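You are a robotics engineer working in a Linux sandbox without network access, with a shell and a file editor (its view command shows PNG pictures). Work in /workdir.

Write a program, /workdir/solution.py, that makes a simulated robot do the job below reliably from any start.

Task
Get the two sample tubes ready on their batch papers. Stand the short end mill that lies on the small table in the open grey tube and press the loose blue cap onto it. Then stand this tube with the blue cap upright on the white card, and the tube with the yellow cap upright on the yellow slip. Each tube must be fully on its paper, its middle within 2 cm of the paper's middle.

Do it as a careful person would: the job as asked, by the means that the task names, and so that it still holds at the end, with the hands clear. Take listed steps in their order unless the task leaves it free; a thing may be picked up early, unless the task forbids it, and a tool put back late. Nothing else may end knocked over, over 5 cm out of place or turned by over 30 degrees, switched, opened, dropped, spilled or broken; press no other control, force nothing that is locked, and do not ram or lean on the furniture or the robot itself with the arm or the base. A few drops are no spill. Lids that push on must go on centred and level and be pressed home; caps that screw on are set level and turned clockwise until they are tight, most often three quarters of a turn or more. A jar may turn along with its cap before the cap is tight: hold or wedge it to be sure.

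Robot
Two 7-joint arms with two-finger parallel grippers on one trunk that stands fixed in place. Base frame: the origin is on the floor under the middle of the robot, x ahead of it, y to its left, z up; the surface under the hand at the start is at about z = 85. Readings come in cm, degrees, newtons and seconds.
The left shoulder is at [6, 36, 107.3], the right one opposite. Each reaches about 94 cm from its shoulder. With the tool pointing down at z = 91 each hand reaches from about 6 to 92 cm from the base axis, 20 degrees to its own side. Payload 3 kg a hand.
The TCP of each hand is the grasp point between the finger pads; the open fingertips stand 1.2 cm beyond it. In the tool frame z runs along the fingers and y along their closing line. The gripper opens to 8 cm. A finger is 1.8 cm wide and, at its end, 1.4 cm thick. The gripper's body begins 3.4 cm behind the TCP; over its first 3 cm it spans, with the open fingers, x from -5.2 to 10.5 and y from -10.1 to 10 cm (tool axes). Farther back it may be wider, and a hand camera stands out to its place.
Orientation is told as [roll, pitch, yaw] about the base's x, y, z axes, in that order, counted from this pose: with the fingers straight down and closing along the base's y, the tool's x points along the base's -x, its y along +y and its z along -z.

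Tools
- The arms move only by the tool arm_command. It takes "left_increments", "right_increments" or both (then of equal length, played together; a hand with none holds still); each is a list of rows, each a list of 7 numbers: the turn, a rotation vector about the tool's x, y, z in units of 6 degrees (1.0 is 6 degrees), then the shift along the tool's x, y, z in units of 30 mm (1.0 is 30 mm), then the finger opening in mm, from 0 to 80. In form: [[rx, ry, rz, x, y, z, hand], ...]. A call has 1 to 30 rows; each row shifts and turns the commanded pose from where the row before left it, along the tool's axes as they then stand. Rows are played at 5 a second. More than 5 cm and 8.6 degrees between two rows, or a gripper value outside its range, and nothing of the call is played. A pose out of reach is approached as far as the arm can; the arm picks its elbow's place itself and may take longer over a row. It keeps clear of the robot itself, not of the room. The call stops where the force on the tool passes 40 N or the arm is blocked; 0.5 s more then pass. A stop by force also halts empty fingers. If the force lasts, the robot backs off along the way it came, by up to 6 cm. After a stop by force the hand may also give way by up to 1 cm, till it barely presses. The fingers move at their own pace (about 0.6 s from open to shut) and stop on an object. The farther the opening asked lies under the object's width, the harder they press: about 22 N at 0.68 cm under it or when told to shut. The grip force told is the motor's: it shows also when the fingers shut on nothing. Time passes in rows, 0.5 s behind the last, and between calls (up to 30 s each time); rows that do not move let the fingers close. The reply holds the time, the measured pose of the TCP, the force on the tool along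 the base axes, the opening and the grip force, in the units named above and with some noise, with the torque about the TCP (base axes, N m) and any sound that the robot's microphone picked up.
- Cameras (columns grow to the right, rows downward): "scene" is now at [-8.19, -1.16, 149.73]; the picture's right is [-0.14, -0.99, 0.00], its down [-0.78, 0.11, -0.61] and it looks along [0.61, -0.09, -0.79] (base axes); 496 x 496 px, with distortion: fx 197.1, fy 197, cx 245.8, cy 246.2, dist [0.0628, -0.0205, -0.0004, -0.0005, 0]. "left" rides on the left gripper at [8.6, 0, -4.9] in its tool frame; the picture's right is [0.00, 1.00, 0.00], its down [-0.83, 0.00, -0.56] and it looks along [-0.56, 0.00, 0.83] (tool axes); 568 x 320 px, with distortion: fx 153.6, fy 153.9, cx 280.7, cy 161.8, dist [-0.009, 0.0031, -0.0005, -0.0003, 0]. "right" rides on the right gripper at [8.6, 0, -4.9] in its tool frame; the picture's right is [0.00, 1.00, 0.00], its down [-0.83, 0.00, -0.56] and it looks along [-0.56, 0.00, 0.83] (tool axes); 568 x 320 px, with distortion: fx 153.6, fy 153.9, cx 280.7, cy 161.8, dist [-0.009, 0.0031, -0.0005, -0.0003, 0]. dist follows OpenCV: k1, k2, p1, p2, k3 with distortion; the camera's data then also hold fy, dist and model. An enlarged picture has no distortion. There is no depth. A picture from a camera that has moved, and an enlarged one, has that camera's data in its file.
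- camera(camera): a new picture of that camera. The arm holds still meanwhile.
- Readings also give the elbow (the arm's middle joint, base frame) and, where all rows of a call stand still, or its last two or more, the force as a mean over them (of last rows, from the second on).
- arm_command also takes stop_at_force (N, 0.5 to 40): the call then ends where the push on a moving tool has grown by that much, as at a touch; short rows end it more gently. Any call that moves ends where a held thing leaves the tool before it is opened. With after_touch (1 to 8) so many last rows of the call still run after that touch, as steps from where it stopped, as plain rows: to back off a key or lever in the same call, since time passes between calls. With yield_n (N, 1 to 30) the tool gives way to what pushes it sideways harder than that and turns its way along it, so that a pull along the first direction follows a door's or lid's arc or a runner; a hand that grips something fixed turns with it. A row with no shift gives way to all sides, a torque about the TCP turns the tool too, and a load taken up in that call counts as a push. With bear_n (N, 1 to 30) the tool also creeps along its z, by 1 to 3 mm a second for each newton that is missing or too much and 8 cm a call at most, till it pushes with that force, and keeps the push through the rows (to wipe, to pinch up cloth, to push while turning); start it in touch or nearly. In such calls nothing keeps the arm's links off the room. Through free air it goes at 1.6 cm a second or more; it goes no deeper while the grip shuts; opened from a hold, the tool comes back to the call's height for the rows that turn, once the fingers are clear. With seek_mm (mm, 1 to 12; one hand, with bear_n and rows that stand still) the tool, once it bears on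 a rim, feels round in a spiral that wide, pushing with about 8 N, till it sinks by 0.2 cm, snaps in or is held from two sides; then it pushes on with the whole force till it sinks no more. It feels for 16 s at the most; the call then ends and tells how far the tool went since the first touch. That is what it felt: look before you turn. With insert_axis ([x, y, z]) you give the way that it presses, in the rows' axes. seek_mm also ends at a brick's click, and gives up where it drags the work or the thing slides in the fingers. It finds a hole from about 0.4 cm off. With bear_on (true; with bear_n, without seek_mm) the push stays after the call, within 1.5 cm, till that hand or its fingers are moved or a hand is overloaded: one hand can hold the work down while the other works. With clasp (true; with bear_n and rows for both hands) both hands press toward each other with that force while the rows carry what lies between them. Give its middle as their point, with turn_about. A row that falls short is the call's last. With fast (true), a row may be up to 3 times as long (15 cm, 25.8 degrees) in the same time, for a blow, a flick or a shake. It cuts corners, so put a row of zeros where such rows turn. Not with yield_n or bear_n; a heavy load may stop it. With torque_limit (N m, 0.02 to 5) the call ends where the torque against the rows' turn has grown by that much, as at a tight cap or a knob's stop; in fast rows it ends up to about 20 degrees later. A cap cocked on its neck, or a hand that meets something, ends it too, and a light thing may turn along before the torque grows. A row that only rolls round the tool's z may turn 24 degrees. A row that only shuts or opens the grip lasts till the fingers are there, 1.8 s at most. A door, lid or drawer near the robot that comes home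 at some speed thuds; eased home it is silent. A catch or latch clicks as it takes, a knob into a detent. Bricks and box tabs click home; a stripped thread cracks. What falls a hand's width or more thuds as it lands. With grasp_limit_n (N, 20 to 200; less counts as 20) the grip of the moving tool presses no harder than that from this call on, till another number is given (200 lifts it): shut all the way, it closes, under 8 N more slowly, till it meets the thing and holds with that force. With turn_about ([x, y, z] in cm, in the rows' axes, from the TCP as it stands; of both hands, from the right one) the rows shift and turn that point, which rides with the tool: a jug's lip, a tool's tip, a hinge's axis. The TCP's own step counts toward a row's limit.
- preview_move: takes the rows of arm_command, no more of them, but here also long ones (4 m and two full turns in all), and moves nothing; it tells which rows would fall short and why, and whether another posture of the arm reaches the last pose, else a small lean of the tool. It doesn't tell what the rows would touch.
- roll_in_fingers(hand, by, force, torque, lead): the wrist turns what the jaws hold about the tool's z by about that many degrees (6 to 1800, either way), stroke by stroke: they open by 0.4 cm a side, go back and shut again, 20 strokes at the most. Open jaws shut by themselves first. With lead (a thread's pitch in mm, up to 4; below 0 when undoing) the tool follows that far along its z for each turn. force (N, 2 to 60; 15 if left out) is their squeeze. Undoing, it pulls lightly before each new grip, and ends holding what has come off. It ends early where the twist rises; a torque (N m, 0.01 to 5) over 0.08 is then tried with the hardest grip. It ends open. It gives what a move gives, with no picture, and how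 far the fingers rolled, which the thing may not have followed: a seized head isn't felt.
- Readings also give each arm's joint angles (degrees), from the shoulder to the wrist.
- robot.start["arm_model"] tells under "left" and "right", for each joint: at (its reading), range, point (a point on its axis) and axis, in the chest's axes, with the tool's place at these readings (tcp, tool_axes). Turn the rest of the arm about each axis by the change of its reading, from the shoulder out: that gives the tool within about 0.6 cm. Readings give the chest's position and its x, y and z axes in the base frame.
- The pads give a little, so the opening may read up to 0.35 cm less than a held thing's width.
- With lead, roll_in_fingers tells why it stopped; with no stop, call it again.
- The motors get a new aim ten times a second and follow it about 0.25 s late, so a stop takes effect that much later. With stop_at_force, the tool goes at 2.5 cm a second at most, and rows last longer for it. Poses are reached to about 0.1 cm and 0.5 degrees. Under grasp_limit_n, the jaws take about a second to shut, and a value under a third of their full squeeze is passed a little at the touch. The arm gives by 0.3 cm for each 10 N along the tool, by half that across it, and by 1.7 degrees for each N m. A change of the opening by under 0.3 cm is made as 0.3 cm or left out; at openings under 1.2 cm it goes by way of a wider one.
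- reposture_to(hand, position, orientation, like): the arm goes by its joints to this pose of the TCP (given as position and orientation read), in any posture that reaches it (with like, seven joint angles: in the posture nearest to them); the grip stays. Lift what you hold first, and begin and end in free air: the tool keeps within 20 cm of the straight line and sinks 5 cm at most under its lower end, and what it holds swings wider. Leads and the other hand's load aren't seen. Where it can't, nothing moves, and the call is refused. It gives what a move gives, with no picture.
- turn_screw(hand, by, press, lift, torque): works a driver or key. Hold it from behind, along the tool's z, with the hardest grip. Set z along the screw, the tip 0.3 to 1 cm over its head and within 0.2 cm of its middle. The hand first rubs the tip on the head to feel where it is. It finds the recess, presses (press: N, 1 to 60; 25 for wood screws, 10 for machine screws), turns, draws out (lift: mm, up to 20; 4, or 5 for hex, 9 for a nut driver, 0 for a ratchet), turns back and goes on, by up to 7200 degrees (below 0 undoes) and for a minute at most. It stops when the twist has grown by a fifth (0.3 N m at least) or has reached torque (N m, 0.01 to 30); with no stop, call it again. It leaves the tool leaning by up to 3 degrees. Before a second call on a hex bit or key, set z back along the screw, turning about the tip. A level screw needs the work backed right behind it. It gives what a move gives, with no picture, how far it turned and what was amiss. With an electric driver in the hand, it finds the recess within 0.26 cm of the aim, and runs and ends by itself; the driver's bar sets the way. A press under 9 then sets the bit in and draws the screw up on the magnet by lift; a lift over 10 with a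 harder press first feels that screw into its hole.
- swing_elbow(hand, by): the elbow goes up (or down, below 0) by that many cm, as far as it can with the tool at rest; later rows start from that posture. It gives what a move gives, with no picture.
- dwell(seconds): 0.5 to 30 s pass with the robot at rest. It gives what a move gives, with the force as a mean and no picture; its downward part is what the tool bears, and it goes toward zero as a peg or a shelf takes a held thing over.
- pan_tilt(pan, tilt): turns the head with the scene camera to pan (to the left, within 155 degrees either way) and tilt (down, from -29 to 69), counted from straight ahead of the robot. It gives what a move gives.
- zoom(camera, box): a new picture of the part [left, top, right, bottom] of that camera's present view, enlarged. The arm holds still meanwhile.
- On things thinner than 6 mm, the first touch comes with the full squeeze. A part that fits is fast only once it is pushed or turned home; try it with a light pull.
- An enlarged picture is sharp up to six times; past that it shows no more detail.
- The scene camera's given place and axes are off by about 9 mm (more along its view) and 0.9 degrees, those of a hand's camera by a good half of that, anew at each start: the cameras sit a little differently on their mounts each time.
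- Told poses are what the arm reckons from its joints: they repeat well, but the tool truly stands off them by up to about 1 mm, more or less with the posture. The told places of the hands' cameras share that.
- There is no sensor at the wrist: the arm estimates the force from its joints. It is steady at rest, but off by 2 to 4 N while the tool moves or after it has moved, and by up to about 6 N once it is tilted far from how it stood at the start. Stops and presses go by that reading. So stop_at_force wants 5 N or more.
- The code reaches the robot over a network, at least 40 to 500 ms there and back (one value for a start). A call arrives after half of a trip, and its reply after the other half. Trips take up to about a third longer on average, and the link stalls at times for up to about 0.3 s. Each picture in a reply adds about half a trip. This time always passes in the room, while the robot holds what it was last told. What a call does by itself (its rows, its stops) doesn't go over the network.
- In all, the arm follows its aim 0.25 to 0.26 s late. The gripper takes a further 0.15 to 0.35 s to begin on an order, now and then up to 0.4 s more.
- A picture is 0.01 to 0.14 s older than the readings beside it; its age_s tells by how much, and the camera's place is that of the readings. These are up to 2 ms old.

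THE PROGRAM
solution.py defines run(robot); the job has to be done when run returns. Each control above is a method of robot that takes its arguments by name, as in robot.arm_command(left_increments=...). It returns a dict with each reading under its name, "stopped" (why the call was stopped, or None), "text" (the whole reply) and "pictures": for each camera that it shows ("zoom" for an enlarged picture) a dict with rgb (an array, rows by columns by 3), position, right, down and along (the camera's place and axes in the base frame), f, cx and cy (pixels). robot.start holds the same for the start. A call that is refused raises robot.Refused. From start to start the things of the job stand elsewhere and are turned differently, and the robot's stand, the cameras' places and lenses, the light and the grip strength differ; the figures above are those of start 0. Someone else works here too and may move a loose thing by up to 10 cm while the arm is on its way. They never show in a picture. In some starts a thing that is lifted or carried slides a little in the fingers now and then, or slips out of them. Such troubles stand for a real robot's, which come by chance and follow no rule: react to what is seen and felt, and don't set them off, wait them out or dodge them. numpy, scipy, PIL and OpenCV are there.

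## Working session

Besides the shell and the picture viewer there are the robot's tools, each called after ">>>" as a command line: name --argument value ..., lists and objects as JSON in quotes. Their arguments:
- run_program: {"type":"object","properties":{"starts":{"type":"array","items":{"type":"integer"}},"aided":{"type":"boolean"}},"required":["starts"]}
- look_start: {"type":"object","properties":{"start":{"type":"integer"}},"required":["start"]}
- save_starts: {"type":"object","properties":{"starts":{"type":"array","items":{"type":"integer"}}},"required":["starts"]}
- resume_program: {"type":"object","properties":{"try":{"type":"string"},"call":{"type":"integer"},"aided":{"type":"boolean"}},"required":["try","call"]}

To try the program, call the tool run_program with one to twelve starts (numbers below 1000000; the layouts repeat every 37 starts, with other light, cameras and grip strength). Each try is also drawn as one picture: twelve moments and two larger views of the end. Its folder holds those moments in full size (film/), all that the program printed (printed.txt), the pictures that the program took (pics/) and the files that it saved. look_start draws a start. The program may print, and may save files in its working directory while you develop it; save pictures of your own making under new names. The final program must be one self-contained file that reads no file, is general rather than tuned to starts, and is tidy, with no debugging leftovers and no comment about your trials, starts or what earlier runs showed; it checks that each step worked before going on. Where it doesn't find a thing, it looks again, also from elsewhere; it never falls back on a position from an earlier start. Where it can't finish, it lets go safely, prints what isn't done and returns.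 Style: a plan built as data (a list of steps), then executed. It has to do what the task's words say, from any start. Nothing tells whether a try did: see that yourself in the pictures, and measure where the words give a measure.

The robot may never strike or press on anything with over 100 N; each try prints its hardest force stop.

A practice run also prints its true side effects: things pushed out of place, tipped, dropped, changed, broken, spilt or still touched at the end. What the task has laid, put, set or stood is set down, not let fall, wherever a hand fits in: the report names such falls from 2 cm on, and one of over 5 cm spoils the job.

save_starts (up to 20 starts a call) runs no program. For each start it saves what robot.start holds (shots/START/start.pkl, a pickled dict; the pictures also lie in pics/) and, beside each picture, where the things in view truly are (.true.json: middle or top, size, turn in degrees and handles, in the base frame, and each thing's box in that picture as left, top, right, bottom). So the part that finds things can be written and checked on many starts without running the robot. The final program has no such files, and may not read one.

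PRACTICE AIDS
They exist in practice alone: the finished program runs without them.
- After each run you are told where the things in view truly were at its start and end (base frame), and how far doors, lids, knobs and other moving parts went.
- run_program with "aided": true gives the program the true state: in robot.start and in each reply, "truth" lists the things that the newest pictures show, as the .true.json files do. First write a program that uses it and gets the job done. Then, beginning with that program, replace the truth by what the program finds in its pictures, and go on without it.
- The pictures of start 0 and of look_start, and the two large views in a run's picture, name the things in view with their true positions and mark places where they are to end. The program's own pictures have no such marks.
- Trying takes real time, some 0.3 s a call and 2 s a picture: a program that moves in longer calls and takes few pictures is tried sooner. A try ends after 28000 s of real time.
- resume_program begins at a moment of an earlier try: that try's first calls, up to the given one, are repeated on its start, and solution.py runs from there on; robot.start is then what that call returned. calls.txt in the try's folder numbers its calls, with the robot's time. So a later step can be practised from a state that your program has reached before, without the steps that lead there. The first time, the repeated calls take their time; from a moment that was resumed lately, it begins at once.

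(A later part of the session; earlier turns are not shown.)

>>> run_program --starts '[394,395,396,397,398,399,400,401,402,403,404,405]'

```text
start 394: the program ran to its end; ended at 318 s after 213 calls; force stops 0; side effects: none; picture: runs/031_start394/film.png
truly, at the start (base frame, cm): short sample mill middle [56.5, 2.0, 85.5], turned 90.0 degrees; tube top [44.4, -2.7, 85.4], turned -161.0 degrees; short tool tube middle [44.4, -2.7, 89.7], turned -161.0 degrees; batch card middle [68.0, -29.0, 85.0], turned 90.0 degrees; short tool tube middle [60.1, 19.5, 89.7], turned -175.0 degrees; spent batch slip middle [66.0, 15.0, 85.0], its own corners [[69.8, 8.7, 85.0], [69.8, 21.3, 85.0], [62.2, 21.3, 85.0], [62.2, 8.6, 85.0]], 100% lying open; tube cap middle [60.1, 19.5, 94.0], turned -175.0 degrees; rubber stamp middle [50.0, -32.0, 88.9], turned 90.0 degrees; tube cap middle [54.0, -19.0, 85.7], turned 90.0 degrees; ink pad middle [33.0, -27.0, 85.8], turned 90.0 degrees; sample cup middle [30.0, -5.0, 88.0], turned 90.0 degrees
truly, at the end (base frame, cm): short sample mill middle [67.9, -28.9, 89.9], turned 4.0 degrees; tube top [67.9, -29.0, 85.4], turned -161.0 degrees; short tool tube middle [67.9, -29.0, 89.7], turned -161.0 degrees; batch card middle [68.0, -29.0, 85.0], turned 90.0 degrees; short tool tube middle [65.8, 14.9, 89.7], turned -174.0 degrees; spent batch slip middle [66.0, 15.0, 85.0], its own corners [[69.8, 8.6, 85.0], [69.8, 21.3, 85.0], [62.2, 21.3, 85.0], [62.2, 8.6, 85.0]], 100% lying open; tube cap middle [65.8, 14.9, 94.0], turned -174.0 degrees; tube cap middle [67.9, -29.0, 94.1], turned 131.0 degrees; rubber stamp middle [50.0, -32.0, 88.9], turned 90.0 degrees; ink pad middle [33.0, -27.0,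 85.8], turned 90.0 degrees
all steps done

start 395: the program ran to its end; ended at 312 s after 233 calls; force stops 0; side effects: none; picture: runs/031_start395/film.png
truly, at the start (base frame, cm): short sample mill middle [53.5, -7.0, 85.5], turned -90.0 degrees; tube top [49.8, -12.6, 85.4], turned -165.0 degrees; short tool tube middle [49.8, -12.6, 89.7], turned -165.0 degrees; batch card middle [42.0, 24.0, 85.0], turned -90.0 degrees; short tool tube middle [80.7, -12.2, 89.7], turned 127.0 degrees; spent batch slip middle [44.0, -20.0, 85.0], its own corners [[40.2, -13.7, 85.0], [40.2, -26.4, 85.0], [47.8, -26.4, 85.0], [47.8, -13.7, 85.0]], 100% lying open; rubber stamp middle [60.0, 27.0, 88.9], turned -90.0 degrees; tube cap middle [56.0, 14.0, 85.7], turned -90.0 degrees; ink pad middle [77.0, 22.0, 85.8], turned -90.0 degrees; tube cap middle [80.7, -12.2, 94.0], turned 127.0 degrees; sample cup middle [80.0, 0.0, 88.0], turned -90.0 degrees; emergency stop middle [45.3, 62.0, 113.0], slid to -0.0 (shut 0.0, open 0.8); park key middle [47.7, 66.0, 105.0], slid to -0.0 (shut 0.0, open 0.4)
truly, at the end (base frame, cm): short sample mill middle [41.9, 24.0, 89.9], turned -178.0 degrees; tube top [42.0, 24.0, 85.4], turned -165.0 degrees; short tool tube middle [42.0, 24.0, 89.7], turned -165.0 degrees; batch card middle [42.0, 24.0, 85.0], turned -90.0 degrees; short tool tube middle [44.5, -19.8, 89.7], turned 127.0 degrees; spent batch slip middle [44.0, -20.0, 85.0], its own corners [[40.2, -13.7, 85.0], [40.2, -26.4, 85.0], [47.8, -26.4, 85.0], [47.8, -13.7, 85.0]], 100% lying open; tube cap middle [44.5, -19.8, 94.0], turned 127.0 degrees; tube cap middle [42.0, 24.0, 94.1], turned -86.0 degrees; rubber stamp middle [60.0,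 27.0, 88.9], turned -90.0 degrees; emergency stop middle [45.3, 62.0, 113.0], slid to -0.0 (shut 0.0, open 0.8); ink pad middle [77.0, 22.0, 85.8], turned -90.0 degrees; park key middle [47.7, 66.0, 105.0], slid to -0.0 (shut 0.0, open 0.4)
truly, parts that move: emergency stop slides from 0 (shut) to 8 (open) mm: -0 at the start, -0 to -0 on the way, -0 at the end; park key slides from 0 (shut) to 4 (open) mm: -0 at the start, -0 to -0 on the way, -0 at the end; clamp switch turns from 0 (shut) to 60 (open) degrees: 0 at the start, 0 to 0 on the way, 0 at the end; reference key slides from 0 (shut) to 4 (open) mm: -0 at the start, -0 to -0 on the way, -0 at the end
all steps done

start 396: the program ran to its end; ended at 326 s after 214 calls; force stops 0; side effects: none; picture: runs/031_start396/film.png
truly, at the start (base frame, cm): short sample mill middle [66.4, 7.0, 85.5], turned 90.0 degrees; tube top [56.6, 6.0, 85.4], turned -138.0 degrees; short tool tube middle [56.6, 6.0, 89.7], turned -138.0 degrees; batch card middle [78.0, -24.0, 85.0], turned 90.0 degrees; short tool tube middle [34.1, 15.8, 89.7], turned -43.0 degrees; spent batch slip middle [76.0, 20.0, 85.0], its own corners [[79.8, 13.7, 85.0], [79.8, 26.4, 85.0], [72.2, 26.4, 85.0], [72.2, 13.7, 85.0]], 100% lying open; rubber stamp middle [60.0, -27.0, 88.9], turned 90.0 degrees; tube cap middle [64.0, -14.0, 85.7], turned 90.0 degrees; tube cap middle [34.1, 15.8, 94.0], turned -43.0 degrees; ink pad middle [43.0, -22.0, 85.8], turned 90.0 degrees; sample cup middle [40.0, 0.0, 88.0], turned 90.0 degrees
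truly, at the end (base frame, cm): short sample mill middle [78.2, -23.9, 89.9], turned -2.0 degrees; tube top [78.0, -23.9, 85.4], turned -138.0 degrees; short tool tube middle [78.0, -23.9, 89.7], turned -138.0 degrees; batch card middle [78.0, -24.0, 85.0], turned 90.0 degrees; short tool tube middle [76.0, 20.1, 89.7], turned -43.0 degrees; spent batch slip middle [76.0, 20.0, 85.0], its own corners [[79.8, 13.7, 85.0], [79.8, 26.4, 85.0], [72.2, 26.4, 85.0], [72.2, 13.7, 85.0]], 100% lying open; rubber stamp middle [60.0, -27.0, 88.9], turned 90.0 degrees; tube cap middle [76.0, 20.1, 94.0], turned -43.0 degrees; tube cap middle [78.0, -23.9, 94.1], turned 135.0 degrees; ink pad middle [43.0, -22.0, 85.8], turned 90.0 degrees; sample cup middle [40.0, 0.0, 88.0], turned 90.0 degrees
all steps done

start 397: the program ran to its end; ended at 342 s after 249 calls; force stops 0; side effects: none; picture: runs/031_start397/film.png
truly, at the start (base frame, cm): short sample mill middle [71.5, 2.0, 85.5], turned 90.0 degrees; tube top [68.2, 7.4, 85.4], turned 111.0 degrees; short tool tube middle [68.2, 7.4, 89.7], turned 111.0 degrees; batch card middle [83.0, -29.0, 85.0], turned 90.0 degrees; short tool tube middle [55.8, 15.6, 89.7], turned 175.0 degrees; spent batch slip middle [81.0, 15.0, 85.0], its own corners [[84.8, 8.7, 85.0], [84.8, 21.3, 85.0], [77.2, 21.3, 85.0], [77.2, 8.6, 85.0]], 100% lying open; tube cap middle [55.8, 15.6, 94.0], turned 175.0 degrees; sample cup middle [45.0, -5.0, 88.0], turned 90.0 degrees; ink pad middle [48.0, -27.0, 85.8], turned 90.0 degrees; tube cap middle [69.0, -19.0, 85.7], turned 90.0 degrees; rubber stamp middle [65.0, -32.0, 88.9], turned 90.0 degrees
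truly, at the end (base frame, cm): short sample mill middle [83.0, -29.0, 89.9], turned -32.0 degrees; tube top [83.0, -29.0, 85.4], turned 114.0 degrees; short tool tube middle [83.0, -29.0, 89.7], turned 114.0 degrees; batch card middle [83.0, -29.0, 85.0], turned 90.0 degrees; short tool tube middle [80.9, 15.0, 89.8], turned 174.0 degrees; spent batch slip middle [81.0, 15.0, 85.0], its own corners [[84.8, 8.6, 85.0], [84.8, 21.3, 85.0], [77.2, 21.3, 85.0], [77.2, 8.6, 85.0]], 100% lying open; rubber stamp middle [65.0, -32.0, 88.9], turned 90.0 degrees; ink pad middle [48.0, -27.0, 85.8], turned 90.0 degrees; tube cap middle [81.0, 15.0, 94.1], turned 174.0 degrees; tube cap middle [83.0, -29.0, 94.1], turned 120.0 degrees; sample cup middle [45.0, -5.0, 88.0], turned 90.0 degrees; bottle cap middle [51.0, -73.0, 98.0], turned 90.0 degrees
all steps done

start 398: the program ran to its end; ended at 289 s after 214 calls; force stops 0; side effects: none; picture: runs/031_start398/film.png
truly, at the start (base frame, cm): short sample mill middle [61.5, 2.0, 85.5], turned 90.0 degrees; tube top [72.9, -6.5, 85.4], turned 135.0 degrees; short tool tube middle [72.9, -6.5, 89.7], turned 135.0 degrees; batch card middle [73.0, -29.0, 85.0], turned 90.0 degrees; short tool tube middle [45.8, 23.6, 89.7], turned -43.0 degrees; spent batch slip middle [71.0, 15.0, 85.0], its own corners [[74.8, 8.7, 85.0], [74.8, 21.3, 85.0], [67.2, 21.3, 85.0], [67.2, 8.6, 85.0]], 100% lying open; tube cap middle [45.8, 23.6, 94.0], turned -43.0 degrees; rubber stamp middle [55.0, -32.0, 88.9], turned 90.0 degrees; tube cap middle [59.0, -19.0, 85.7], turned 90.0 degrees; ink pad middle [38.0, -27.0, 85.8], turned 90.0 degrees; emergency stop middle [69.7, -67.0, 113.0], slid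 to -0.0 (shut 0.0, open 0.8); sample cup middle [35.0, -5.0, 88.0], turned 90.0 degrees
truly, at the end (base frame, cm): short sample mill middle [73.1, -28.9, 89.9], turned 16.0 degrees; tube top [73.1, -29.0, 85.4], turned 135.0 degrees; short tool tube middle [73.1, -29.0, 89.7], turned 135.0 degrees; batch card middle [73.0, -29.0, 85.0], turned 90.0 degrees; short tool tube middle [71.0, 15.1, 89.7], turned -44.0 degrees; spent batch slip middle [71.0, 15.0, 85.0], its own corners [[74.8, 8.6, 85.0], [74.8, 21.3, 85.0], [67.2, 21.3, 85.0], [67.2, 8.6, 85.0]], 100% lying open; tube cap middle [71.0, 15.1, 94.0], turned -44.0 degrees; rubber stamp middle [55.0, -32.0, 88.9], turned 90.0 degrees; tube cap middle [73.1, -29.0, 94.1], turned 120.0 degrees; ink pad middle [38.0, -27.0, 85.8], turned 90.0 degrees
truly, parts that move: emergency stop slides from 0 (shut) to 8 (open) mm: -0 at the start, -0 to -0 on the way, -0 at the end
all steps done

start 399: the program ran to its end; ended at 426 s after 313 calls; force stops 0; side effects: none; picture: runs/031_start399/film.png
truly, at the start (base frame, cm): short sample mill middle [61.5, 7.0, 85.5], turned 90.0 degrees; tube top [59.1, 2.6, 85.4], turned 178.0 degrees; short tool tube middle [59.1, 2.6, 89.7], turned 178.0 degrees; batch card middle [73.0, -24.0, 85.0], turned 90.0 degrees; short tool tube middle [70.0, 11.5, 89.7], turned 114.0 degrees; spent batch slip middle [71.0, 20.0, 85.0], its own corners [[74.8, 13.7, 85.0], [74.8, 26.3, 85.0], [67.2, 26.3, 85.0], [67.2, 13.6, 85.0]], 100% lying open; tube cap middle [59.0, -14.0, 85.7], turned 90.0 degrees; rubber stamp middle [55.0, -27.0, 88.9], turned 90.0 degrees; tube cap middle [70.0, 11.5, 94.0], turned 114.0 degrees; ink pad middle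 [38.0, -22.0, 85.8], turned 90.0 degrees; sample cup middle [35.0, 0.0, 88.0], turned 90.0 degrees
truly, at the end (base frame, cm): short sample mill middle [73.0, -24.1, 89.9], turned 102.0 degrees; tube top [73.1, -24.1, 85.4], turned -177.0 degrees; short tool tube middle [73.1, -24.1, 89.7], turned -177.0 degrees; batch card middle [73.0, -24.0, 85.0], turned 90.0 degrees; short tool tube middle [70.8, 19.8, 89.7], turned 114.0 degrees; spent batch slip middle [71.0, 20.0, 85.0], its own corners [[74.8, 13.7, 85.0], [74.8, 26.4, 85.0], [67.2, 26.4, 85.0], [67.2, 13.7, 85.0]], 100% lying open; tube cap middle [70.8, 19.8, 94.0], turned 114.0 degrees; rubber stamp middle [55.0, -27.0, 88.9], turned 90.0 degrees; tube cap middle [73.1, -24.1, 94.1], turned 31.0 degrees; ink pad middle [38.0, -22.0, 85.8], turned 90.0 degrees
setback: stopped in row 5 (left hand): the held thing left the tool; the commanded pose is now the measured one
all steps done

start 400: the program ran to its end; ended at 424 s after 243 calls; force stops 0; side effects: none; picture: runs/031_start400/film.png
truly, at the start (base frame, cm): short sample mill middle [61.5, 7.0, 85.5], turned 90.0 degrees; tube top [44.7, 4.4, 85.4], turned -73.0 degrees; short tool tube middle [44.7, 4.4, 89.7], turned -73.0 degrees; batch card middle [73.0, -24.0, 85.0], turned 90.0 degrees; short tool tube middle [59.4, 14.9, 89.7], turned -131.0 degrees; spent batch slip middle [71.0, 20.0, 85.0], its own corners [[74.8, 13.7, 85.0], [74.8, 26.3, 85.0], [67.2, 26.3, 85.0], [67.2, 13.6, 85.0]], 100% lying open; rubber stamp middle [55.0, -27.0, 88.9], turned 90.0 degrees; tube cap middle [59.4, 14.9, 94.0], turned -131.0 degrees; tube cap middle [59.0, -14.0, 85.7], turned 90.0 degrees; ink pad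 middle [38.0, -22.0, 85.8], turned 90.0 degrees; sample cup middle [35.0, 0.0, 88.0], turned 90.0 degrees
truly, at the end (base frame, cm): short sample mill middle [73.1, -23.9, 89.9], turned 3.0 degrees; tube top [73.0, -24.0, 85.4], turned -74.0 degrees; short tool tube middle [73.0, -24.0, 89.7], turned -74.0 degrees; batch card middle [73.0, -24.0, 85.0], turned 90.0 degrees; short tool tube middle [70.9, 20.1, 89.7], turned -130.0 degrees; spent batch slip middle [71.0, 20.0, 85.0], its own corners [[74.8, 13.6, 85.0], [74.8, 26.3, 85.0], [67.2, 26.3, 85.0], [67.2, 13.6, 85.0]], 100% lying open; tube cap middle [70.9, 20.1, 94.0], turned -130.0 degrees; rubber stamp middle [55.0, -27.0, 88.9], turned 90.0 degrees; tube cap middle [73.0, -24.0, 94.1], turned 134.0 degrees; ink pad middle [38.0, -22.0, 85.8], turned 90.0 degrees
all steps done

start 401: the program ran to its end; ended at 467 s after 278 calls; force stops 0; side effects: none; picture: runs/031_start401/film.png
truly, at the start (base frame, cm): short sample mill middle [56.4, 2.0, 85.5], turned 90.0 degrees; tube top [72.5, -13.5, 85.4], turned -157.0 degrees; short tool tube middle [72.5, -13.5, 89.7], turned -157.0 degrees; batch card middle [68.0, -29.0, 85.0], turned 90.0 degrees; short tool tube middle [48.3, 16.5, 89.7], turned -33.0 degrees; spent batch slip middle [66.0, 15.0, 85.0], its own corners [[69.8, 8.7, 85.0], [69.8, 21.4, 85.0], [62.2, 21.4, 85.0], [62.2, 8.7, 85.0]], 100% lying open; tube cap middle [48.3, 16.5, 94.0], turned -33.0 degrees; rubber stamp middle [50.0, -32.0, 88.9], turned 90.0 degrees; tube cap middle [54.0, -19.0, 85.7], turned 90.0 degrees; ink pad middle [33.0, -27.0, 85.8], turned 90.0 degrees; sample cup middle [30.0, -5.0, 88.0], turned 90.0 degrees
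truly, at the end (base frame, cm): short sample mill middle [68.1, -29.1, 89.9], turned 4.0 degrees; tube top [68.0, -29.0, 85.4], turned -145.0 degrees; short tool tube middle [68.0, -29.0, 89.7], turned -145.0 degrees; batch card middle [68.0, -29.0, 85.0], turned 90.0 degrees; short tool tube middle [65.8, 15.0, 89.7], turned -34.0 degrees; spent batch slip middle [66.0, 15.0, 85.0], its own corners [[69.8, 8.7, 85.0], [69.8, 21.4, 85.0], [62.2, 21.4, 85.0], [62.2, 8.7, 85.0]], 100% lying open; tube cap middle [65.8, 15.0, 94.0], turned -34.0 degrees; tube cap middle [68.0, -29.0, 94.1], turned 30.0 degrees; rubber stamp middle [50.0, -32.0, 88.9], turned 90.0 degrees; ink pad middle [33.0, -27.0, 85.8], turned 90.0 degrees
setback: stopped in row 4 (right hand): the held thing left the tool; the commanded pose is now the measured one
all steps done

start 402: the program ran to its end; ended at 492 s after 290 calls; force stops 0; side effects: none; picture: runs/031_start402/film.png
truly, at the start (base frame, cm): short sample mill middle [56.4, 7.0, 85.5], turned 90.0 degrees; tube top [55.7, -27.4, 85.4], turned 131.0 degrees; short tool tube middle [55.7, -27.4, 89.7], turned 131.0 degrees; batch card middle [68.0, -24.0, 85.0], turned 90.0 degrees; short tool tube middle [39.2, 30.9, 89.7], turned 133.0 degrees; spent batch slip middle [66.0, 20.0, 85.0], its own corners [[69.8, 13.7, 85.0], [69.8, 26.4, 85.0], [62.2, 26.4, 85.0], [62.2, 13.7, 85.0]], 100% lying open; rubber stamp middle [50.0, -27.0, 88.9], turned 90.0 degrees; ink pad middle [33.0, -22.0, 85.8], turned 90.0 degrees; tube cap middle [39.2, 30.9, 94.0], turned 133.0 degrees; tube cap middle [54.0, -14.0, 85.7], turned 90.0 degrees; bottle cap middle [36.0, -68.0, 98.0], turned 90.0 degrees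; sample cup middle [30.0, 0.0, 88.0], turned 90.0 degrees; bath concentrate bottle middle [36.0, -68.0, 91.7], turned 90.0 degrees
truly, at the end (base frame, cm): short sample mill middle [68.2, -23.9, 89.9], turned 83.0 degrees; tube top [68.1, -23.9, 85.4], turned 130.0 degrees; short tool tube middle [68.1, -23.9, 89.7], turned 130.0 degrees; batch card middle [68.0, -24.0, 85.0], turned 90.0 degrees; short tool tube middle [66.1, 20.2, 89.7], turned 133.0 degrees; spent batch slip middle [66.0, 20.0, 85.0], its own corners [[69.8, 13.7, 85.0], [69.8, 26.4, 85.0], [62.2, 26.4, 85.0], [62.2, 13.7, 85.0]], 100% lying open; tube cap middle [66.1, 20.2, 94.0], turned 133.0 degrees; tube cap middle [68.1, -23.9, 94.1], turned 30.0 degrees; rubber stamp middle [50.0, -27.0, 88.9], turned 90.0 degrees; ink pad middle [33.0, -22.0, 85.8], turned 90.0 degrees
setback: the tube is not where it was
all steps done

start 403: the program ran to its end; ended at 319 s after 246 calls; force stops 0; side effects: none; picture: runs/031_start403/film.png
truly, at the start (base frame, cm): short sample mill middle [66.5, 7.0, 85.5], turned 90.0 degrees; tube top [70.5, -26.5, 85.4], turned -130.0 degrees; short tool tube middle [70.5, -26.5, 89.7], turned -130.0 degrees; batch card middle [78.0, -24.0, 85.0], turned 90.0 degrees; short tool tube middle [58.6, 22.2, 89.7], turned 64.0 degrees; spent batch slip middle [76.0, 20.0, 85.0], its own corners [[79.8, 13.7, 85.0], [79.8, 26.3, 85.0], [72.2, 26.3, 85.0], [72.2, 13.6, 85.0]], 100% lying open; tube cap middle [58.6, 22.2, 94.0], turned 64.0 degrees; ink pad middle [43.0, -22.0, 85.8], turned 90.0 degrees; rubber stamp middle [60.0, -27.0, 88.9], turned 90.0 degrees; sample cup middle [40.0, 0.0, 88.0], turned 90.0 degrees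; tube cap middle [64.0, -14.0, 85.7], turned 90.0 degrees; bottle cap middle [46.0, -68.0, 98.0], turned 90.0 degrees; bath concentrate bottle middle [46.0, -68.0, 91.7], turned 90.0 degrees
truly, at the end (base frame, cm): short sample mill middle [77.9, -23.9, 89.9], turned -33.0 degrees; tube top [78.0, -23.9, 85.4], turned -130.0 degrees; short tool tube middle [78.0, -23.9, 89.7], turned -130.0 degrees; batch card middle [78.0, -24.0, 85.0], turned 90.0 degrees; short tool tube middle [75.9, 20.0, 89.7], turned 63.0 degrees; spent batch slip middle [76.0, 20.0, 85.0], its own corners [[79.8, 13.6, 85.0], [79.8, 26.3, 85.0], [72.2, 26.3, 85.0], [72.2, 13.6, 85.0]], 100% lying open; rubber stamp middle [60.0, -27.0, 88.9], turned 90.0 degrees; tube cap middle [75.9, 20.0, 94.0], turned 63.0 degrees; tube cap middle [78.0, -23.9, 94.1], turned 45.0 degrees; ink pad middle [43.0, -22.0, 85.8], turned 90.0 degrees; sample cup middle [40.0, 0.0, 88.0], turned 90.0 degrees
all steps done

start 404: the program ran to its end; ended at 354 s after 204 calls; force stops 0; side effects: none; picture: runs/031_start404/film.png
truly, at the start (base frame, cm): short sample mill middle [48.5, -2.0, 85.5], turned -90.0 degrees; tube top [38.0, 14.5, 85.4], turned -15.0 degrees; short tool tube middle [38.0, 14.5, 89.7], turned -15.0 degrees; batch card middle [37.0, 29.0, 85.0], turned -90.0 degrees; short tool tube middle [67.6, -6.6, 89.7], turned -4.0 degrees; spent batch slip middle [39.0, -15.0, 85.0], its own corners [[35.2, -8.7, 85.0], [35.2, -21.3, 85.0], [42.8, -21.3, 85.0], [42.8, -8.6, 85.0]], 100% lying open; rubber stamp middle [55.0, 32.0, 88.9], turned -90.0 degrees; emergency stop middle [40.3, 67.0, 113.0], slid to -0.0 (shut 0.0, open 0.8); tube cap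 middle [51.0, 19.0, 85.7], turned -90.0 degrees; park key middle [42.6, 71.0, 105.0], slid to -0.0 (shut 0.0, open 0.4); ink pad middle [72.0, 27.0, 85.8], turned -90.0 degrees; clamp switch middle [42.3, 71.5, 95.0], turned to 0.0 degrees (shut 0.0, open 60.0); tube cap middle [67.6, -6.6, 94.0], turned -4.0 degrees; reference key middle [42.6, 77.5, 105.0], slid to -0.0 (shut 0.0, open 0.4); bottle cap middle [69.0, 73.0, 98.0], turned -90.0 degrees
truly, at the end (base frame, cm): short sample mill middle [37.0, 29.0, 89.9], turned 177.0 degrees; tube top [36.9, 28.9, 85.4], turned -16.0 degrees; short tool tube middle [36.9, 28.9, 89.7], turned -16.0 degrees; batch card middle [37.0, 29.0, 85.0], turned -90.0 degrees; short tool tube middle [39.0, -15.0, 89.7], turned -4.0 degrees; spent batch slip middle [39.0, -15.0, 85.0], its own corners [[35.2, -8.7, 85.0], [35.2, -21.3, 85.0], [42.8, -21.4, 85.0], [42.8, -8.7, 85.0]], 100% lying open; tube cap middle [39.0, -15.0, 94.1], turned -4.0 degrees; tube cap middle [36.9, 28.9, 94.1], turned -6.0 degrees; rubber stamp middle [55.0, 32.0, 88.9], turned -90.0 degrees; ink pad middle [72.0, 27.0, 85.8], turned -90.0 degrees
truly, parts that move: emergency stop slides from 0 (shut) to 8 (open) mm: -0 at the start, -0 to -0 on the way, -0 at the end; park key slides from 0 (shut) to 4 (open) mm: -0 at the start, -0 to -0 on the way, -0 at the end; clamp switch turns from 0 (shut) to 60 (open) degrees: 0 at the start, 0 to 0 on the way, 0 at the end; reference key slides from 0 (shut) to 4 (open) mm: -0 at the start, -0 to -0 on the way, -0 at the end
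all steps done

start 405: the program ran to its end; ended at 379 s after 275 calls; force stops 0; side effects: none; picture: runs/031_start405/film.png
truly, at the start (base frame, cm): short sample mill middle [56.5, 2.0, 85.5], turned 90.0 degrees; tube top [76.4, -11.2, 85.4], turned 117.0 degrees; short tool tube middle [76.4, -11.2, 89.7], turned 117.0 degrees; batch card middle [68.0, -29.0, 85.0], turned 90.0 degrees; short tool tube middle [41.6, 26.0, 89.7], turned 103.0 degrees; spent batch slip middle [66.0, 15.0, 85.0], its own corners [[69.8, 8.7, 85.0], [69.8, 21.3, 85.0], [62.2, 21.3, 85.0], [62.2, 8.6, 85.0]], 100% lying open; tube cap middle [41.6, 26.0, 94.0], turned 103.0 degrees; rubber stamp middle [50.0, -32.0, 88.9], turned 90.0 degrees; tube cap middle [54.0, -19.0, 85.7], turned 90.0 degrees; emergency stop middle [64.7, -67.0, 113.0], slid to -0.0 (shut 0.0, open 0.8); ink pad middle [33.0, -27.0, 85.8], turned 90.0 degrees; sample cup middle [30.0, -5.0, 88.0], turned 90.0 degrees
truly, at the end (base frame, cm): short sample mill middle [68.1, -29.3, 89.9], turned 19.0 degrees; tube top [68.0, -29.0, 85.4], turned 117.0 degrees; short tool tube middle [68.0, -29.0, 89.7], turned 117.0 degrees; batch card middle [68.0, -29.0, 85.0], turned 90.0 degrees; short tool tube middle [65.9, 15.0, 89.7], turned 106.0 degrees; spent batch slip middle [66.0, 15.0, 85.0], its own corners [[69.8, 8.7, 85.0], [69.8, 21.4, 85.0], [62.2, 21.4, 85.0], [62.2, 8.7, 85.0]], 100% lying open; tube cap middle [65.9, 15.0, 94.0], turned 106.0 degrees; rubber stamp middle [50.0, -32.0, 88.9], turned 90.0 degrees; tube cap middle [68.0, -29.0, 94.1], turned 105.0 degrees; ink pad middle [33.0, -27.0, 85.8], turned 90.0 degrees
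truly, parts that move: emergency stop slides from 0 (shut) to 8 (open) mm: -0 at the start, -0 to -0 on the way, -0 at the end
setback: the fingers did not close on the mill
all steps done
```

```bash
cd /workdir && cat src/c_vision.py src/c_vision2.py src/c_vision3.py
```

```text
# ---------------------------------------------------------------- pictures

def shades(rgb):
    """Lightness, blueness and greenness on a log scale, so that steps don't depend on the light."""
    logs = np.log(np.asarray(rgb, np.float32) + 8)
    return logs @ np.float32([[1 / 3, -1, -0.5], [1 / 3, 0, 1], [1 / 3, 1, -0.5]])


class View:
    """An enlarged picture, its shades counted from its background, with its camera's place and axes."""

    def __init__(self, camera, picture, carrier, mounts):
        self.camera, self.carrier, self.mounts = camera, carrier, mounts
        self.shades = shades(picture["rgb"])
        self.size = columns, rows = np.array(self.shades.shape[1::-1])
        self.shades -= np.median(self.shades[rows // 6:-rows // 6:3, columns // 6:-columns // 6:3], axis=(0, 1))
        self.position = np.array(picture["position"], float)
        self.axes = np.column_stack([picture[key] for key in ("right", "down", "along")])
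        self.focal, self.middle = picture["f"], np.array([picture["cx"], picture["cy"]])

    def frame(self):
        """The camera's place and axes, corrected by what is known of its mount."""
        error = self.mounts[self.camera]
        turn = cv2.Rodrigues(self.carrier @ np.radians(error[3:]))[0]
        return self.position + self.carrier @ error[:3], turn @ self.axes

    def project(self, points):
        position, turn = self.frame()
        local = (points - position) @ turn
        return self.middle + self.focal * local[..., :2] / np.maximum(local[..., 2:], 0.1)

    def holds(self, pixels, margin=2):
        return np.all((pixels > margin) & (pixels < self.size - 1 - margin), axis=-1)

    def behind_fingers(self, points):
        x, y, z = np.moveaxis((points - self.position) @ self.carrier, -1, 0)
        return (self.camera in SIDE) & (x < -1.15 * z) & (np.abs(y) > 0.55 * z)

    def scale(self, place):
        """Pixels for each cm at a place."""
        return self.focal / max((place[:3] - self.position) @ self.axes[:, 2], 1.0)


class Eyes:
    """Takes enlarged pictures of given places."""

    def __init__(self, robot):
        self.robot = robot
        self.mounts = {camera: np.zeros(6) for camera in ("scene", *SIDE)}
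        self.wide = {hand: robot.start["pictures"][hand] for hand in SIDE}
        robot.pan_tilt(pan=0, tilt=45)
        self.wide["scene"] = robot.camera(camera="scene")["pictures"]["scene"]

    def view(self, camera, points, reply):
        """A picture that just holds the points; the reply tells where the hands are."""
        turn = np.eye(3)
        if camera in SIDE:
            (now, turn), (then, first_turn) = tool_frame(reply, camera), tool_frame(self.robot.start, camera)
            points = (points - now) @ turn @ first_turn.T + then
        wide = View(camera, self.wide[camera], np.eye(3), {camera: np.zeros(6)})
        pixels, size = wide.project(points), wide.size - 1
        low, high = np.clip(pixels.min(axis=0), 0, size), np.clip(pixels.max(axis=0), 0, size)
        span = size * np.clip(((high - low) / size).max(), 1 / 6, 1)
        low = np.clip((low + high - span) / 2, 0, size - span)
        box = [int(value) for value in (*low, *(low + span))]
        return View(camera, self.robot.zoom(camera=camera, box=box)["pictures"]["zoom"], turn, self.mounts)


# ---------------------------------------------------------------- measuring things by their outlines

def cylinder(radius, height, bevel=0.0):
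    rings = ((radius - bevel, -height / 2), (radius, bevel - height / 2), (radius, height / 2))
    angles = np.linspace(0, 2 * np.pi, 48, endpoint=False)
    return np.array([(size * np.cos(a), size * np.sin(a), z) for size, z in rings for a in angles])


# A part is a convex body in the thing's own frame (z leads from top to foot), with the weights
# that its edge gives to steps in lightness, blueness, greenness and lightness of either sign.
SHEET = np.array(list(product((-0.5, 0.5), (-0.5, 0.5), (-0.05,)))) * [PAPER_LENGTH, PAPER_WIDTH, 1]
GREY, BLUE, YELLOW = (0, 5, 0, 3.5), (0, 1.8, -0.2, 0.6), (0, -1.4, 0.5, 0.6)
BODY = cylinder(TUBE_RADIUS, TUBE_HEIGHT), GREY
LID = cylinder(CAP_RADIUS, CAP_HEIGHT, 0.08)
PARTS = {
    "card": [(SHEET, (3, 0, 0, 0))],
    "slip": [(SHEET, (1.5, -2.5, 1, 0))],
    "mill": [(cylinder(MILL_RADIUS, MILL_LENGTH, 0.15), (0, -1.5, 0, 3))],
    "cap": [(LID, BLUE)],
    "tube": [BODY],
    "capped": [(LID - [0, 0, CAP_ON_TUBE], BLUE), BODY],
    "yellow": [(LID - [0, 0, CAP_ON_TUBE], YELLOW), BODY],
}


def extent(shape, pose, margin):
    """The corners of a box round a thing."""
    half = np.abs(np.vstack([corners for corners, _ in PARTS[shape]])).max(axis=0) + margin
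    return placed(np.array(list(product((-1, 1), repeat=3))) * half, pose)


@dataclass
class Outline:
    """Points along a thing's outline in a view, in the thing's frame, with their normals in the view."""
    view: View
    points: np.ndarray
    normals: np.ndarray
    weights: np.ndarray

    @classmethod
    def of(cls, view, shape, pose):
        points, normals, weights, in_front = [], [], [], []
        for corners, look in PARTS[shape]:
            pixels = view.project(placed(corners, pose)).astype(np.float32)
            ring = cv2.convexHull(pixels, returnPoints=False)[:, 0]
            ring = np.append(ring, ring[0])
            sides = np.diff(pixels[ring], axis=0)
            run = np.append(0, np.cumsum(np.linalg.norm(sides, axis=1)))
            for place in (np.arange(80) + 0.5) / 80 * run[-1]:
                k = np.searchsorted(run, place) - 1
                length = run[k + 1] - run[k]
                point = corners[ring[k]] + (place - run[k]) / length * (corners[ring[k + 1]] - corners[ring[k]])
                pixel = pixels[ring[k]] + (place - run[k]) / length * sides[k]
                hidden = any(cv2.pointPolygonTest(hull, pixel.tolist(), True) >= -3 for hull in in_front)
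                if view.holds(pixel) and not hidden:
                    points.append(point)
                    normals.append(sides[k, ::-1] * [1, -1] / length)
                    weights.append(look)
            in_front.append(pixels[ring])
        return cls(view, np.reshape(points, (-1, 3)), np.reshape(normals, (-1, 2)), np.reshape(weights, (-1, 4)))

    def reach(self, pose):
        """Where each point lies along its normal, in pixels, with the thing at this pose."""
        return np.sum(self.view.project(placed(self.points, pose)) * self.normals, axis=1)

    def edge_strengths(self, pose, half, blur):
        """How much like the thing's edge the view is, at each pixel up to half along each normal."""
        margin = int(3 * blur) + 1
        out, along = np.arange(-half - margin, half + margin + 1), np.linspace(-3, 3, 5)
        normals, tangents = self.normals[:, None, None], self.normals[:, None, None, ::-1] * [1, -1]
        where = self.view.project(placed(self.points, pose))[:, None, None]
        where = np.float32(where + out[:, None, None] * normals + along[:, None] * tangents)
        strips = cv2.remap(self.view.shades, where.reshape(len(where), -1, 2), None, cv2.INTER_LINEAR,
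                           borderMode=cv2.BORDER_REPLICATE).reshape(*where.shape[:3], 3).mean(axis=2)
        steps = -3 * blur * ndimage.gaussian_filter1d(strips, blur, axis=1, order=1)[:, margin:-margin]
        steps = np.concatenate([steps, np.abs(steps[..., :1])], axis=-1)
        return np.maximum(np.einsum("nkc,nc->nk", steps, self.weights), 0)

    def trace(self, pose, within):
        """Finds the edge near each point; returns its place along the normal and the trust in it."""
        half = int(max(3, within * self.view.scale(pose)))
        strengths = self.edge_strengths(pose, half, 1.3)
        best = strengths.argmax(axis=1)
        inner = np.clip(best, 1, 2 * half - 1)
        before, peak, after = (strengths[np.arange(len(best)), inner + k] for k in (-1, 0, 1))
        fraction = np.clip((after - before) / (2 * (2 * peak - before - after) + 1e-6), -0.5, 0.5)
        trust = np.where(best == inner, np.clip(2 * peak - 0.3, 0, 1), 0)
        return self.reach(pose) + inner + fraction - half, trust

    def support(self, pose, at, trust):
        """The share of the outline that the traced edges bear out."""
        return np.mean(trust * (np.abs(self.reach(pose) - at) < 1.8))


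def outlines(views, shape, pose):
    return [line for line in (Outline.of(view, shape, pose) for view in views) if len(line.points) >= 25]


def search_pose(views, shape, pose, freedoms):
    """The pose within the freedoms (changes of pose, each at its full size) whose outline has most edge."""
    for share in (1.0, 0.3):
        amounts = np.linspace(-share, share, 15 if len(freedoms) < 4 else 11)
        grid = np.array(list(product(amounts, repeat=len(freedoms))))
        scores = -0.02 * np.sum(grid ** 2, axis=1)
        for line in outlines(views, shape, pose):
            rates = np.array([line.reach(pose + 0.05 * way) - line.reach(pose) for way in freedoms]) / 0.05
            moves = grid @ rates
            half, blur = int(np.abs(moves).max()) + 1, max(1.3, share * np.abs(rates).max() / 14)
            edges = np.tanh(line.edge_strengths(pose, half, blur))
            scores += edges[np.arange(len(edges)), np.rint(moves).astype(int) + half].mean(axis=1)
        pose = pose + grid[scores.argmax()] @ freedoms
    return pose


def softened(misses, trust):
    """Misses in pixels, weighted so that stray edges count little."""
    return trust * np.sign(misses) * np.sqrt(np.log1p(misses ** 2))


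def fit_pose(views, shape, pose, freedoms):
    """Returns the pose that fits the edges best and the share of the outline that bears it out."""
    freedoms = np.array(freedoms, float)
    pose, support = search_pose(views, shape, pose, freedoms), 0.0
    for _ in range(2):
        traced = [(line, *line.trace(pose, 0.1)) for line in outlines(views, shape, pose)]
        if not traced:
            break

        def misfit(amounts):
            moved = pose + amounts @ freedoms
            return np.concatenate([amounts, *(softened(line.reach(moved) - at, trust) for line, at, trust in traced)])

        pose = pose + least_squares(misfit, np.zeros(len(freedoms))).x @ freedoms
        support = np.mean([line.support(pose, at, trust) for line, at, trust in traced])
    return pose, support


def on_table(shape, pose, reach):
    """The freedoms of a thing that rests on the table."""
    freedoms = [pose_of(reach, 0, 0), pose_of(0, reach, 0)]
    return freedoms + [pose_of(0, 0, 0, 8)] if lies(pose) or shape in PAPERS else freedoms


def pivoted(pose, tool, angle):
    """The pose of a held thing after it has turned on the pads."""
    return Hold.between(tool, pose).thing(shifted(tool, pitch=angle))


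def in_fingers(tool, pose):
    """The freedoms of a held thing: to slide across and along, to seem a little off centre, and to pivot."""
    slides = [pose_of(*size * axis) for size, axis in zip((0.6, 0.25, 0.8), axes(pose).T)]
    return [*slides, 10 * (pivoted(pose, tool, 1) - pose)]


def fit_held(views, shape, tool, expected):
    """Like fit_pose, for a held thing that may have slid or pivoted a long way."""
    starts = [shifted(expected, *slide * axes(expected)[:, 2]) for slide in (0.0, 1.5, 3.0)]
    starts += [pivoted(expected, tool, angle) for angle in (-30, -15, 15, 30)]
    fits = [fit_pose(views, shape, start, in_fingers(tool, start)) for start in starts]
    return max(fits, key=lambda fit: fit[1] + 0.08 * (fit is fits[0]))


def fit_mounts(views, things, mounts):
    """Corrects the cameras' mounts so that all views agree on where the papers lie; tells whether they do."""
    sizes = np.concatenate([np.repeat((0.9, 0.9) if camera == "scene" else (0.5, 0.5), 3) for camera in mounts])
    values = np.zeros(len(sizes) + 6)

    def adopt(values):
        for k, camera in enumerate(mounts):
            mounts[camera] = values[6 * k:6 * k + 6]
        changes = zip(PAPERS, values[-6:].reshape(2, 3))
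        return {name: shifted(things[name], x, y, yaw=yaw) for name, (x, y, yaw) in changes}

    for doubt, within in ((1.0, 0.3), (0.5, 0.3), (0.2, 0.15)):
        poses, traced = adopt(values), []
        for view, name in product(views, PAPERS):
            reach = doubt * (6.0 if view.camera == "scene" else 4.0)
            pose, _ = fit_pose([view], name, poses[name], on_table(name, poses[name], reach))
            for line in outlines([view], name, pose):
                at, trust = line.trace(pose, within)
                if trust.mean() > 0.5:
                    traced.append((name, line, at, trust))

        def misfit(values):
            poses = adopt(values)
            misses = [softened(line.reach(poses[name]) - at, trust) for name, line, at, trust in traced]
            return np.concatenate([values[:-6] / sizes, *misses])

        values = least_squares(misfit, values).x
    things.update(adopt(values))
    agreeing = [line.view.camera for name, line, at, trust in traced if line.support(things[name], at, trust) > 0.5]
    return all(agreeing.count(camera) >= (3 if camera in SIDE else 2) for camera in mounts)


# ---------------------------------------------------------------- finding things on the table

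CELL = 0.25
CELLS = np.stack(np.meshgrid(np.arange(12, 100, CELL), np.arange(-54, 54, CELL), indexing="ij"), -1)


def ramp(value, low, high):
    return np.clip((value - low) / (high - low), 0, 1)


def against_surroundings(picture, width):
    coarse = cv2.medianBlur(np.uint8(np.clip(80 * picture + 128, 0, 255)), min(int(width) // 2 * 2 + 1, 251))
    return np.moveaxis(picture - (np.float32(coarse) - 128) / 80, -1, 0)


def materials(view):
    """How much each pixel looks like each material, from 0 to 1."""
    picture = cv2.GaussianBlur(view.shades, (0, 0), 0.7)
    light, blue, green = np.moveaxis(picture, -1, 0)
    scale = view.focal * view.axes[2, 2] / (TABLE - view.position[2])
    wide, fine = against_surroundings(picture, 24 * scale), against_surroundings(picture, 3.5 * scale)
    grey = ramp(blue, 0.04, 0.11) * ramp(blue, 0.5, 0.35)
    steel = ramp(np.abs(fine[0]) - 2 * fine[1], 0.05, 0.3) * ramp(blue, -0.01, -0.08) * ramp(green, 0.11, 0.07)
    soft = np.log(cv2.GaussianBlur(np.exp(view.shades[..., 0]), (0, 0), 0.15 * scale))
    dark_bar = ramp(ndimage.grey_closing(soft, size=int(1.8 * scale) | 1) - soft, 0.35, 0.7)
    return {
        "edge": ramp(scale * ndimage.gaussian_gradient_magnitude(light, 0.35 * scale), 0.03, 0.12),
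        "white": ramp(wide[0], 0.05, 0.35) * ramp(light, 0.3, 0.6) * ramp(blue, -0.25, -0.12),
        "straw": ramp(blue, -0.15, -0.3) * ramp(green, 0.06, 0.11),
        "yellow": ramp(blue, -0.45, -0.75) * ramp(green, 0.15, 0.25),
        "orange": ramp(blue, -0.25, -0.45) * ramp(green, 0.16, 0.1),
        "blue": ramp(blue, 0.25, 0.5),
        "grey": ndimage.grey_closing(grey, size=int(1.5 * scale) | 1),  # the mill shows through the tube's wall
        "dim": ramp(light, -0.05, -0.25) * ramp(blue, 0.35, 0.2),
        "dark": ramp(light, -0.2, -0.6) * ramp(blue, 0.0, -0.03),
        "streak": np.maximum(steel, dark_bar),
    }


@dataclass
class Patch:
    """A level patch of a material that a thing shows, its length along the thing's yaw."""
    material: str
    height: float
    length: float
    width: float
    ahead: float = 0.0
    weight: float = 1.0

    def stencil(self, yaw):
        """Weights over the cells round the thing: the patch counts for it and a rim round that against."""
        half = int((np.hypot(self.length, self.width) / 2 + abs(self.ahead) + 2) / CELL)
        span = np.arange(-half, half + 1) * CELL
        x, y = np.meshgrid(span, span, indexing="ij")
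        along = x * np.cos(np.radians(yaw)) + y * np.sin(np.radians(yaw)) - self.ahead
        across = y * np.cos(np.radians(yaw)) - x * np.sin(np.radians(yaw))
        if self.length == self.width:
            outside = np.hypot(along, across) - self.width / 2
        else:
            outside = np.maximum(np.abs(along) - self.length / 2, np.abs(across) - self.width / 2)
        inner, rim = ramp(outside, 0.1, -0.2), ramp(np.abs(outside - 0.9), 0.7, 0.4)
        return self.weight * np.float32(inner / inner.sum() - rim / rim.sum())


@dataclass
class Look:
    """How a thing shows in one way of resting: its patches, the height of its middle and its pitch."""
    patches: list
    height: float
    yaws: range = range(1)
    pitch: float = 0.0


WALL = [Patch("grey", height, 2.4, 2.4) for height in (1.5, 4.5, 7.0)]
HALF_TURN, FULL_TURN = range(0, 180, 10), range(0, 360, 15)
LOOKS = {
    "table": [Look([Patch("edge", 0, TABLE_DEPTH - 1.8, TABLE_WIDTH - 1.8, weight=-1)], 0, range(-20, 21, 5))],
    "card": [Look([Patch("white", 0, PAPER_LENGTH, PAPER_WIDTH)], 0, HALF_TURN)],
    "slip": [Look([Patch("straw", 0, PAPER_LENGTH, PAPER_WIDTH)], 0, HALF_TURN)],
    "pad": [Look([Patch("blue", 1.2, 6.2, 10, 3.6), Patch("dim", 0.5, 7, 11, -3.6)], 0.8, FULL_TURN)],
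    "stamp": [Look([Patch("orange", height, 3, 3) for height in (1.5, 6.0)], 3.9)],
    "cup": [Look([Patch("dark", height, 7, 7, weight=1.5) for height in (2.0, 5.0)], 3.0)],
    "yellow": [Look([Patch("yellow", 9.2, 3.2, 3.2)] * 2 + WALL, TUBE_HEIGHT / 2)],
    "tube": [Look([Patch("blue", 9.2, 3.2, 3.2)] * 2 + WALL, TUBE_HEIGHT / 2), Look(WALL, TUBE_HEIGHT / 2)],
    "cap": [Look([Patch("blue", 0.9, 3.2, 3.2)], CAP_HEIGHT / 2)],
    "mill": [Look([Patch("streak", MILL_RADIUS, MILL_LENGTH, 2 * MILL_RADIUS)], MILL_RADIUS, HALF_TURN, -90.0)],
}


class Overview:
    """The views of a survey, laid over each other as if seen from straight above."""

    def __init__(self, views):
        self.views, self.materials = views, [materials(view) for view in views]

    def layer(self, patch):
        """For each cell, how well the cameras that see it agree on the patch's material at its height."""
        points = np.dstack([CELLS, np.full(CELLS.shape[:2], TABLE + patch.height)])
        seen = {}
        for view, found in zip(self.views, self.materials):
            values = cv2.remap(found[patch.material], np.float32(view.project(points)), None, cv2.INTER_LINEAR,
                               borderValue=np.nan)
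            values[view.behind_fingers(points)] = np.nan
            seen[view.camera] = np.fmax(values, seen.get(view.camera, np.nan))
        stack = np.ma.masked_invalid(list(seen.values()))
        return np.float32((0.7 * stack.mean(axis=0) + 0.3 * stack.min(axis=0)).filled(0))

    def find(self, shape, allowed):
        """The best pose for a thing among the allowed cells, and how well it matches, up to 1."""
        found = []
        for look in LOOKS[shape]:
            layers = [self.layer(patch) for patch in look.patches]
            for yaw in look.yaws:
                match = allowed * np.mean([cv2.filter2D(layer, -1, patch.stencil(yaw), borderType=cv2.BORDER_CONSTANT)
                                           for layer, patch in zip(layers, look.patches)], axis=0)
                cell = np.unravel_index(match.argmax(), match.shape)
                found.append((pose_of(*CELLS[cell], TABLE + look.height, yaw, look.pitch), match[cell]))
        return max(found, key=lambda candidate: candidate[1])


def open_cells(things):
    """The cells of the table that none of the things takes up."""
    allowed = inside(CELLS, things["table"], TABLE_DEPTH, TABLE_WIDTH) > 1
    for x, y, radius, _ in posts(things):
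        allowed &= np.linalg.norm(CELLS - [x, y], axis=-1) > radius + 0.5
    return allowed


def samples(views, points):
    """The shades at the points, from each view that holds them all."""
    pixels = [(view, view.project(points)) for view in views if not view.behind_fingers(points).any()]
    return [cv2.remap(view.shades, np.float32(at)[None], None, cv2.INTER_LINEAR)[0]
            for view, at in pixels if view.holds(at).all()]


def disc(radius, z):
    points = block((-radius, radius), (-radius, radius), (z, z), 0.1)
    return points[np.hypot(*points.T[:2]) < radius]


def content(views, tube):
    """What shows at the grey tube's mouth: the blue cap, the brown end of the mill, or nothing."""
    mouths = samples(views, placed(disc(1.0, 0.4 - TUBE_HEIGHT / 2), tube))
    if not mouths:
        raise Setback("the mouth of the grey tube is not in view")
    if np.median([np.median(mouth[:, 1]) for mouth in mouths]) > 0.4:
        return "cap"
    spots = [np.ptp(np.percentile(mouth @ [0, 1, 2], (8, 80))) for mouth in mouths]
    return "mill" if np.median(spots) > 0.16 else None


def flutes_on_top(views, mill):
    """The mill's pose with its fluted end, which is the browner one, counted as its top."""
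    points = block((-0.25, 0.25), (-0.25, 0.25), (-4, 4), 0.25)
    bluer_foot = sum(along[:, 1] @ np.sign(points[:, 2]) for along in samples(views, placed(points, mill)))
    return mill if bluer_foot >= 0 else end_for_end(mill)


def resting_cap(views, found, likely_yaw):
    """The pose of the loose cap, which after a fall may lie on its side, or on its roof and show its hollow."""
    fits = [fit_pose(views, "cap", found, on_table("cap", found, 0.5))]
    for turn in range(-90, 90, 15) if fits[0][1] < 0.75 else ():
        start = pose_of(*found[:2], TABLE + CAP_RADIUS, likely_yaw + turn, -90)
        fits.append(fit_pose(views, "cap", start, on_table("cap", start, 1.0)))
    cap, _ = max(fits, key=lambda fit: fit[1])
    faces = samples(views, placed(disc(1.25, -CAP_HEIGHT / 2), cap))
    shaded = [np.ptp(np.percentile(face[:, 0], (10, 90))) > 0.17 for face in faces]
    return shifted(cap, pitch=-180) if not lies(cap) and 2 * sum(shaded) > len(shaded) else cap


def find_things(views, names, least_match):
    """Looks for the things in turn, each on the table and where none of the earlier ones is."""
    overview = Overview(views)
    things = {"table": overview.find("table", True)[0]}
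    for name in names:
        pose, match = overview.find(name, open_cells(things))
        if match > least_match:
            things[name] = pose
    return things
```

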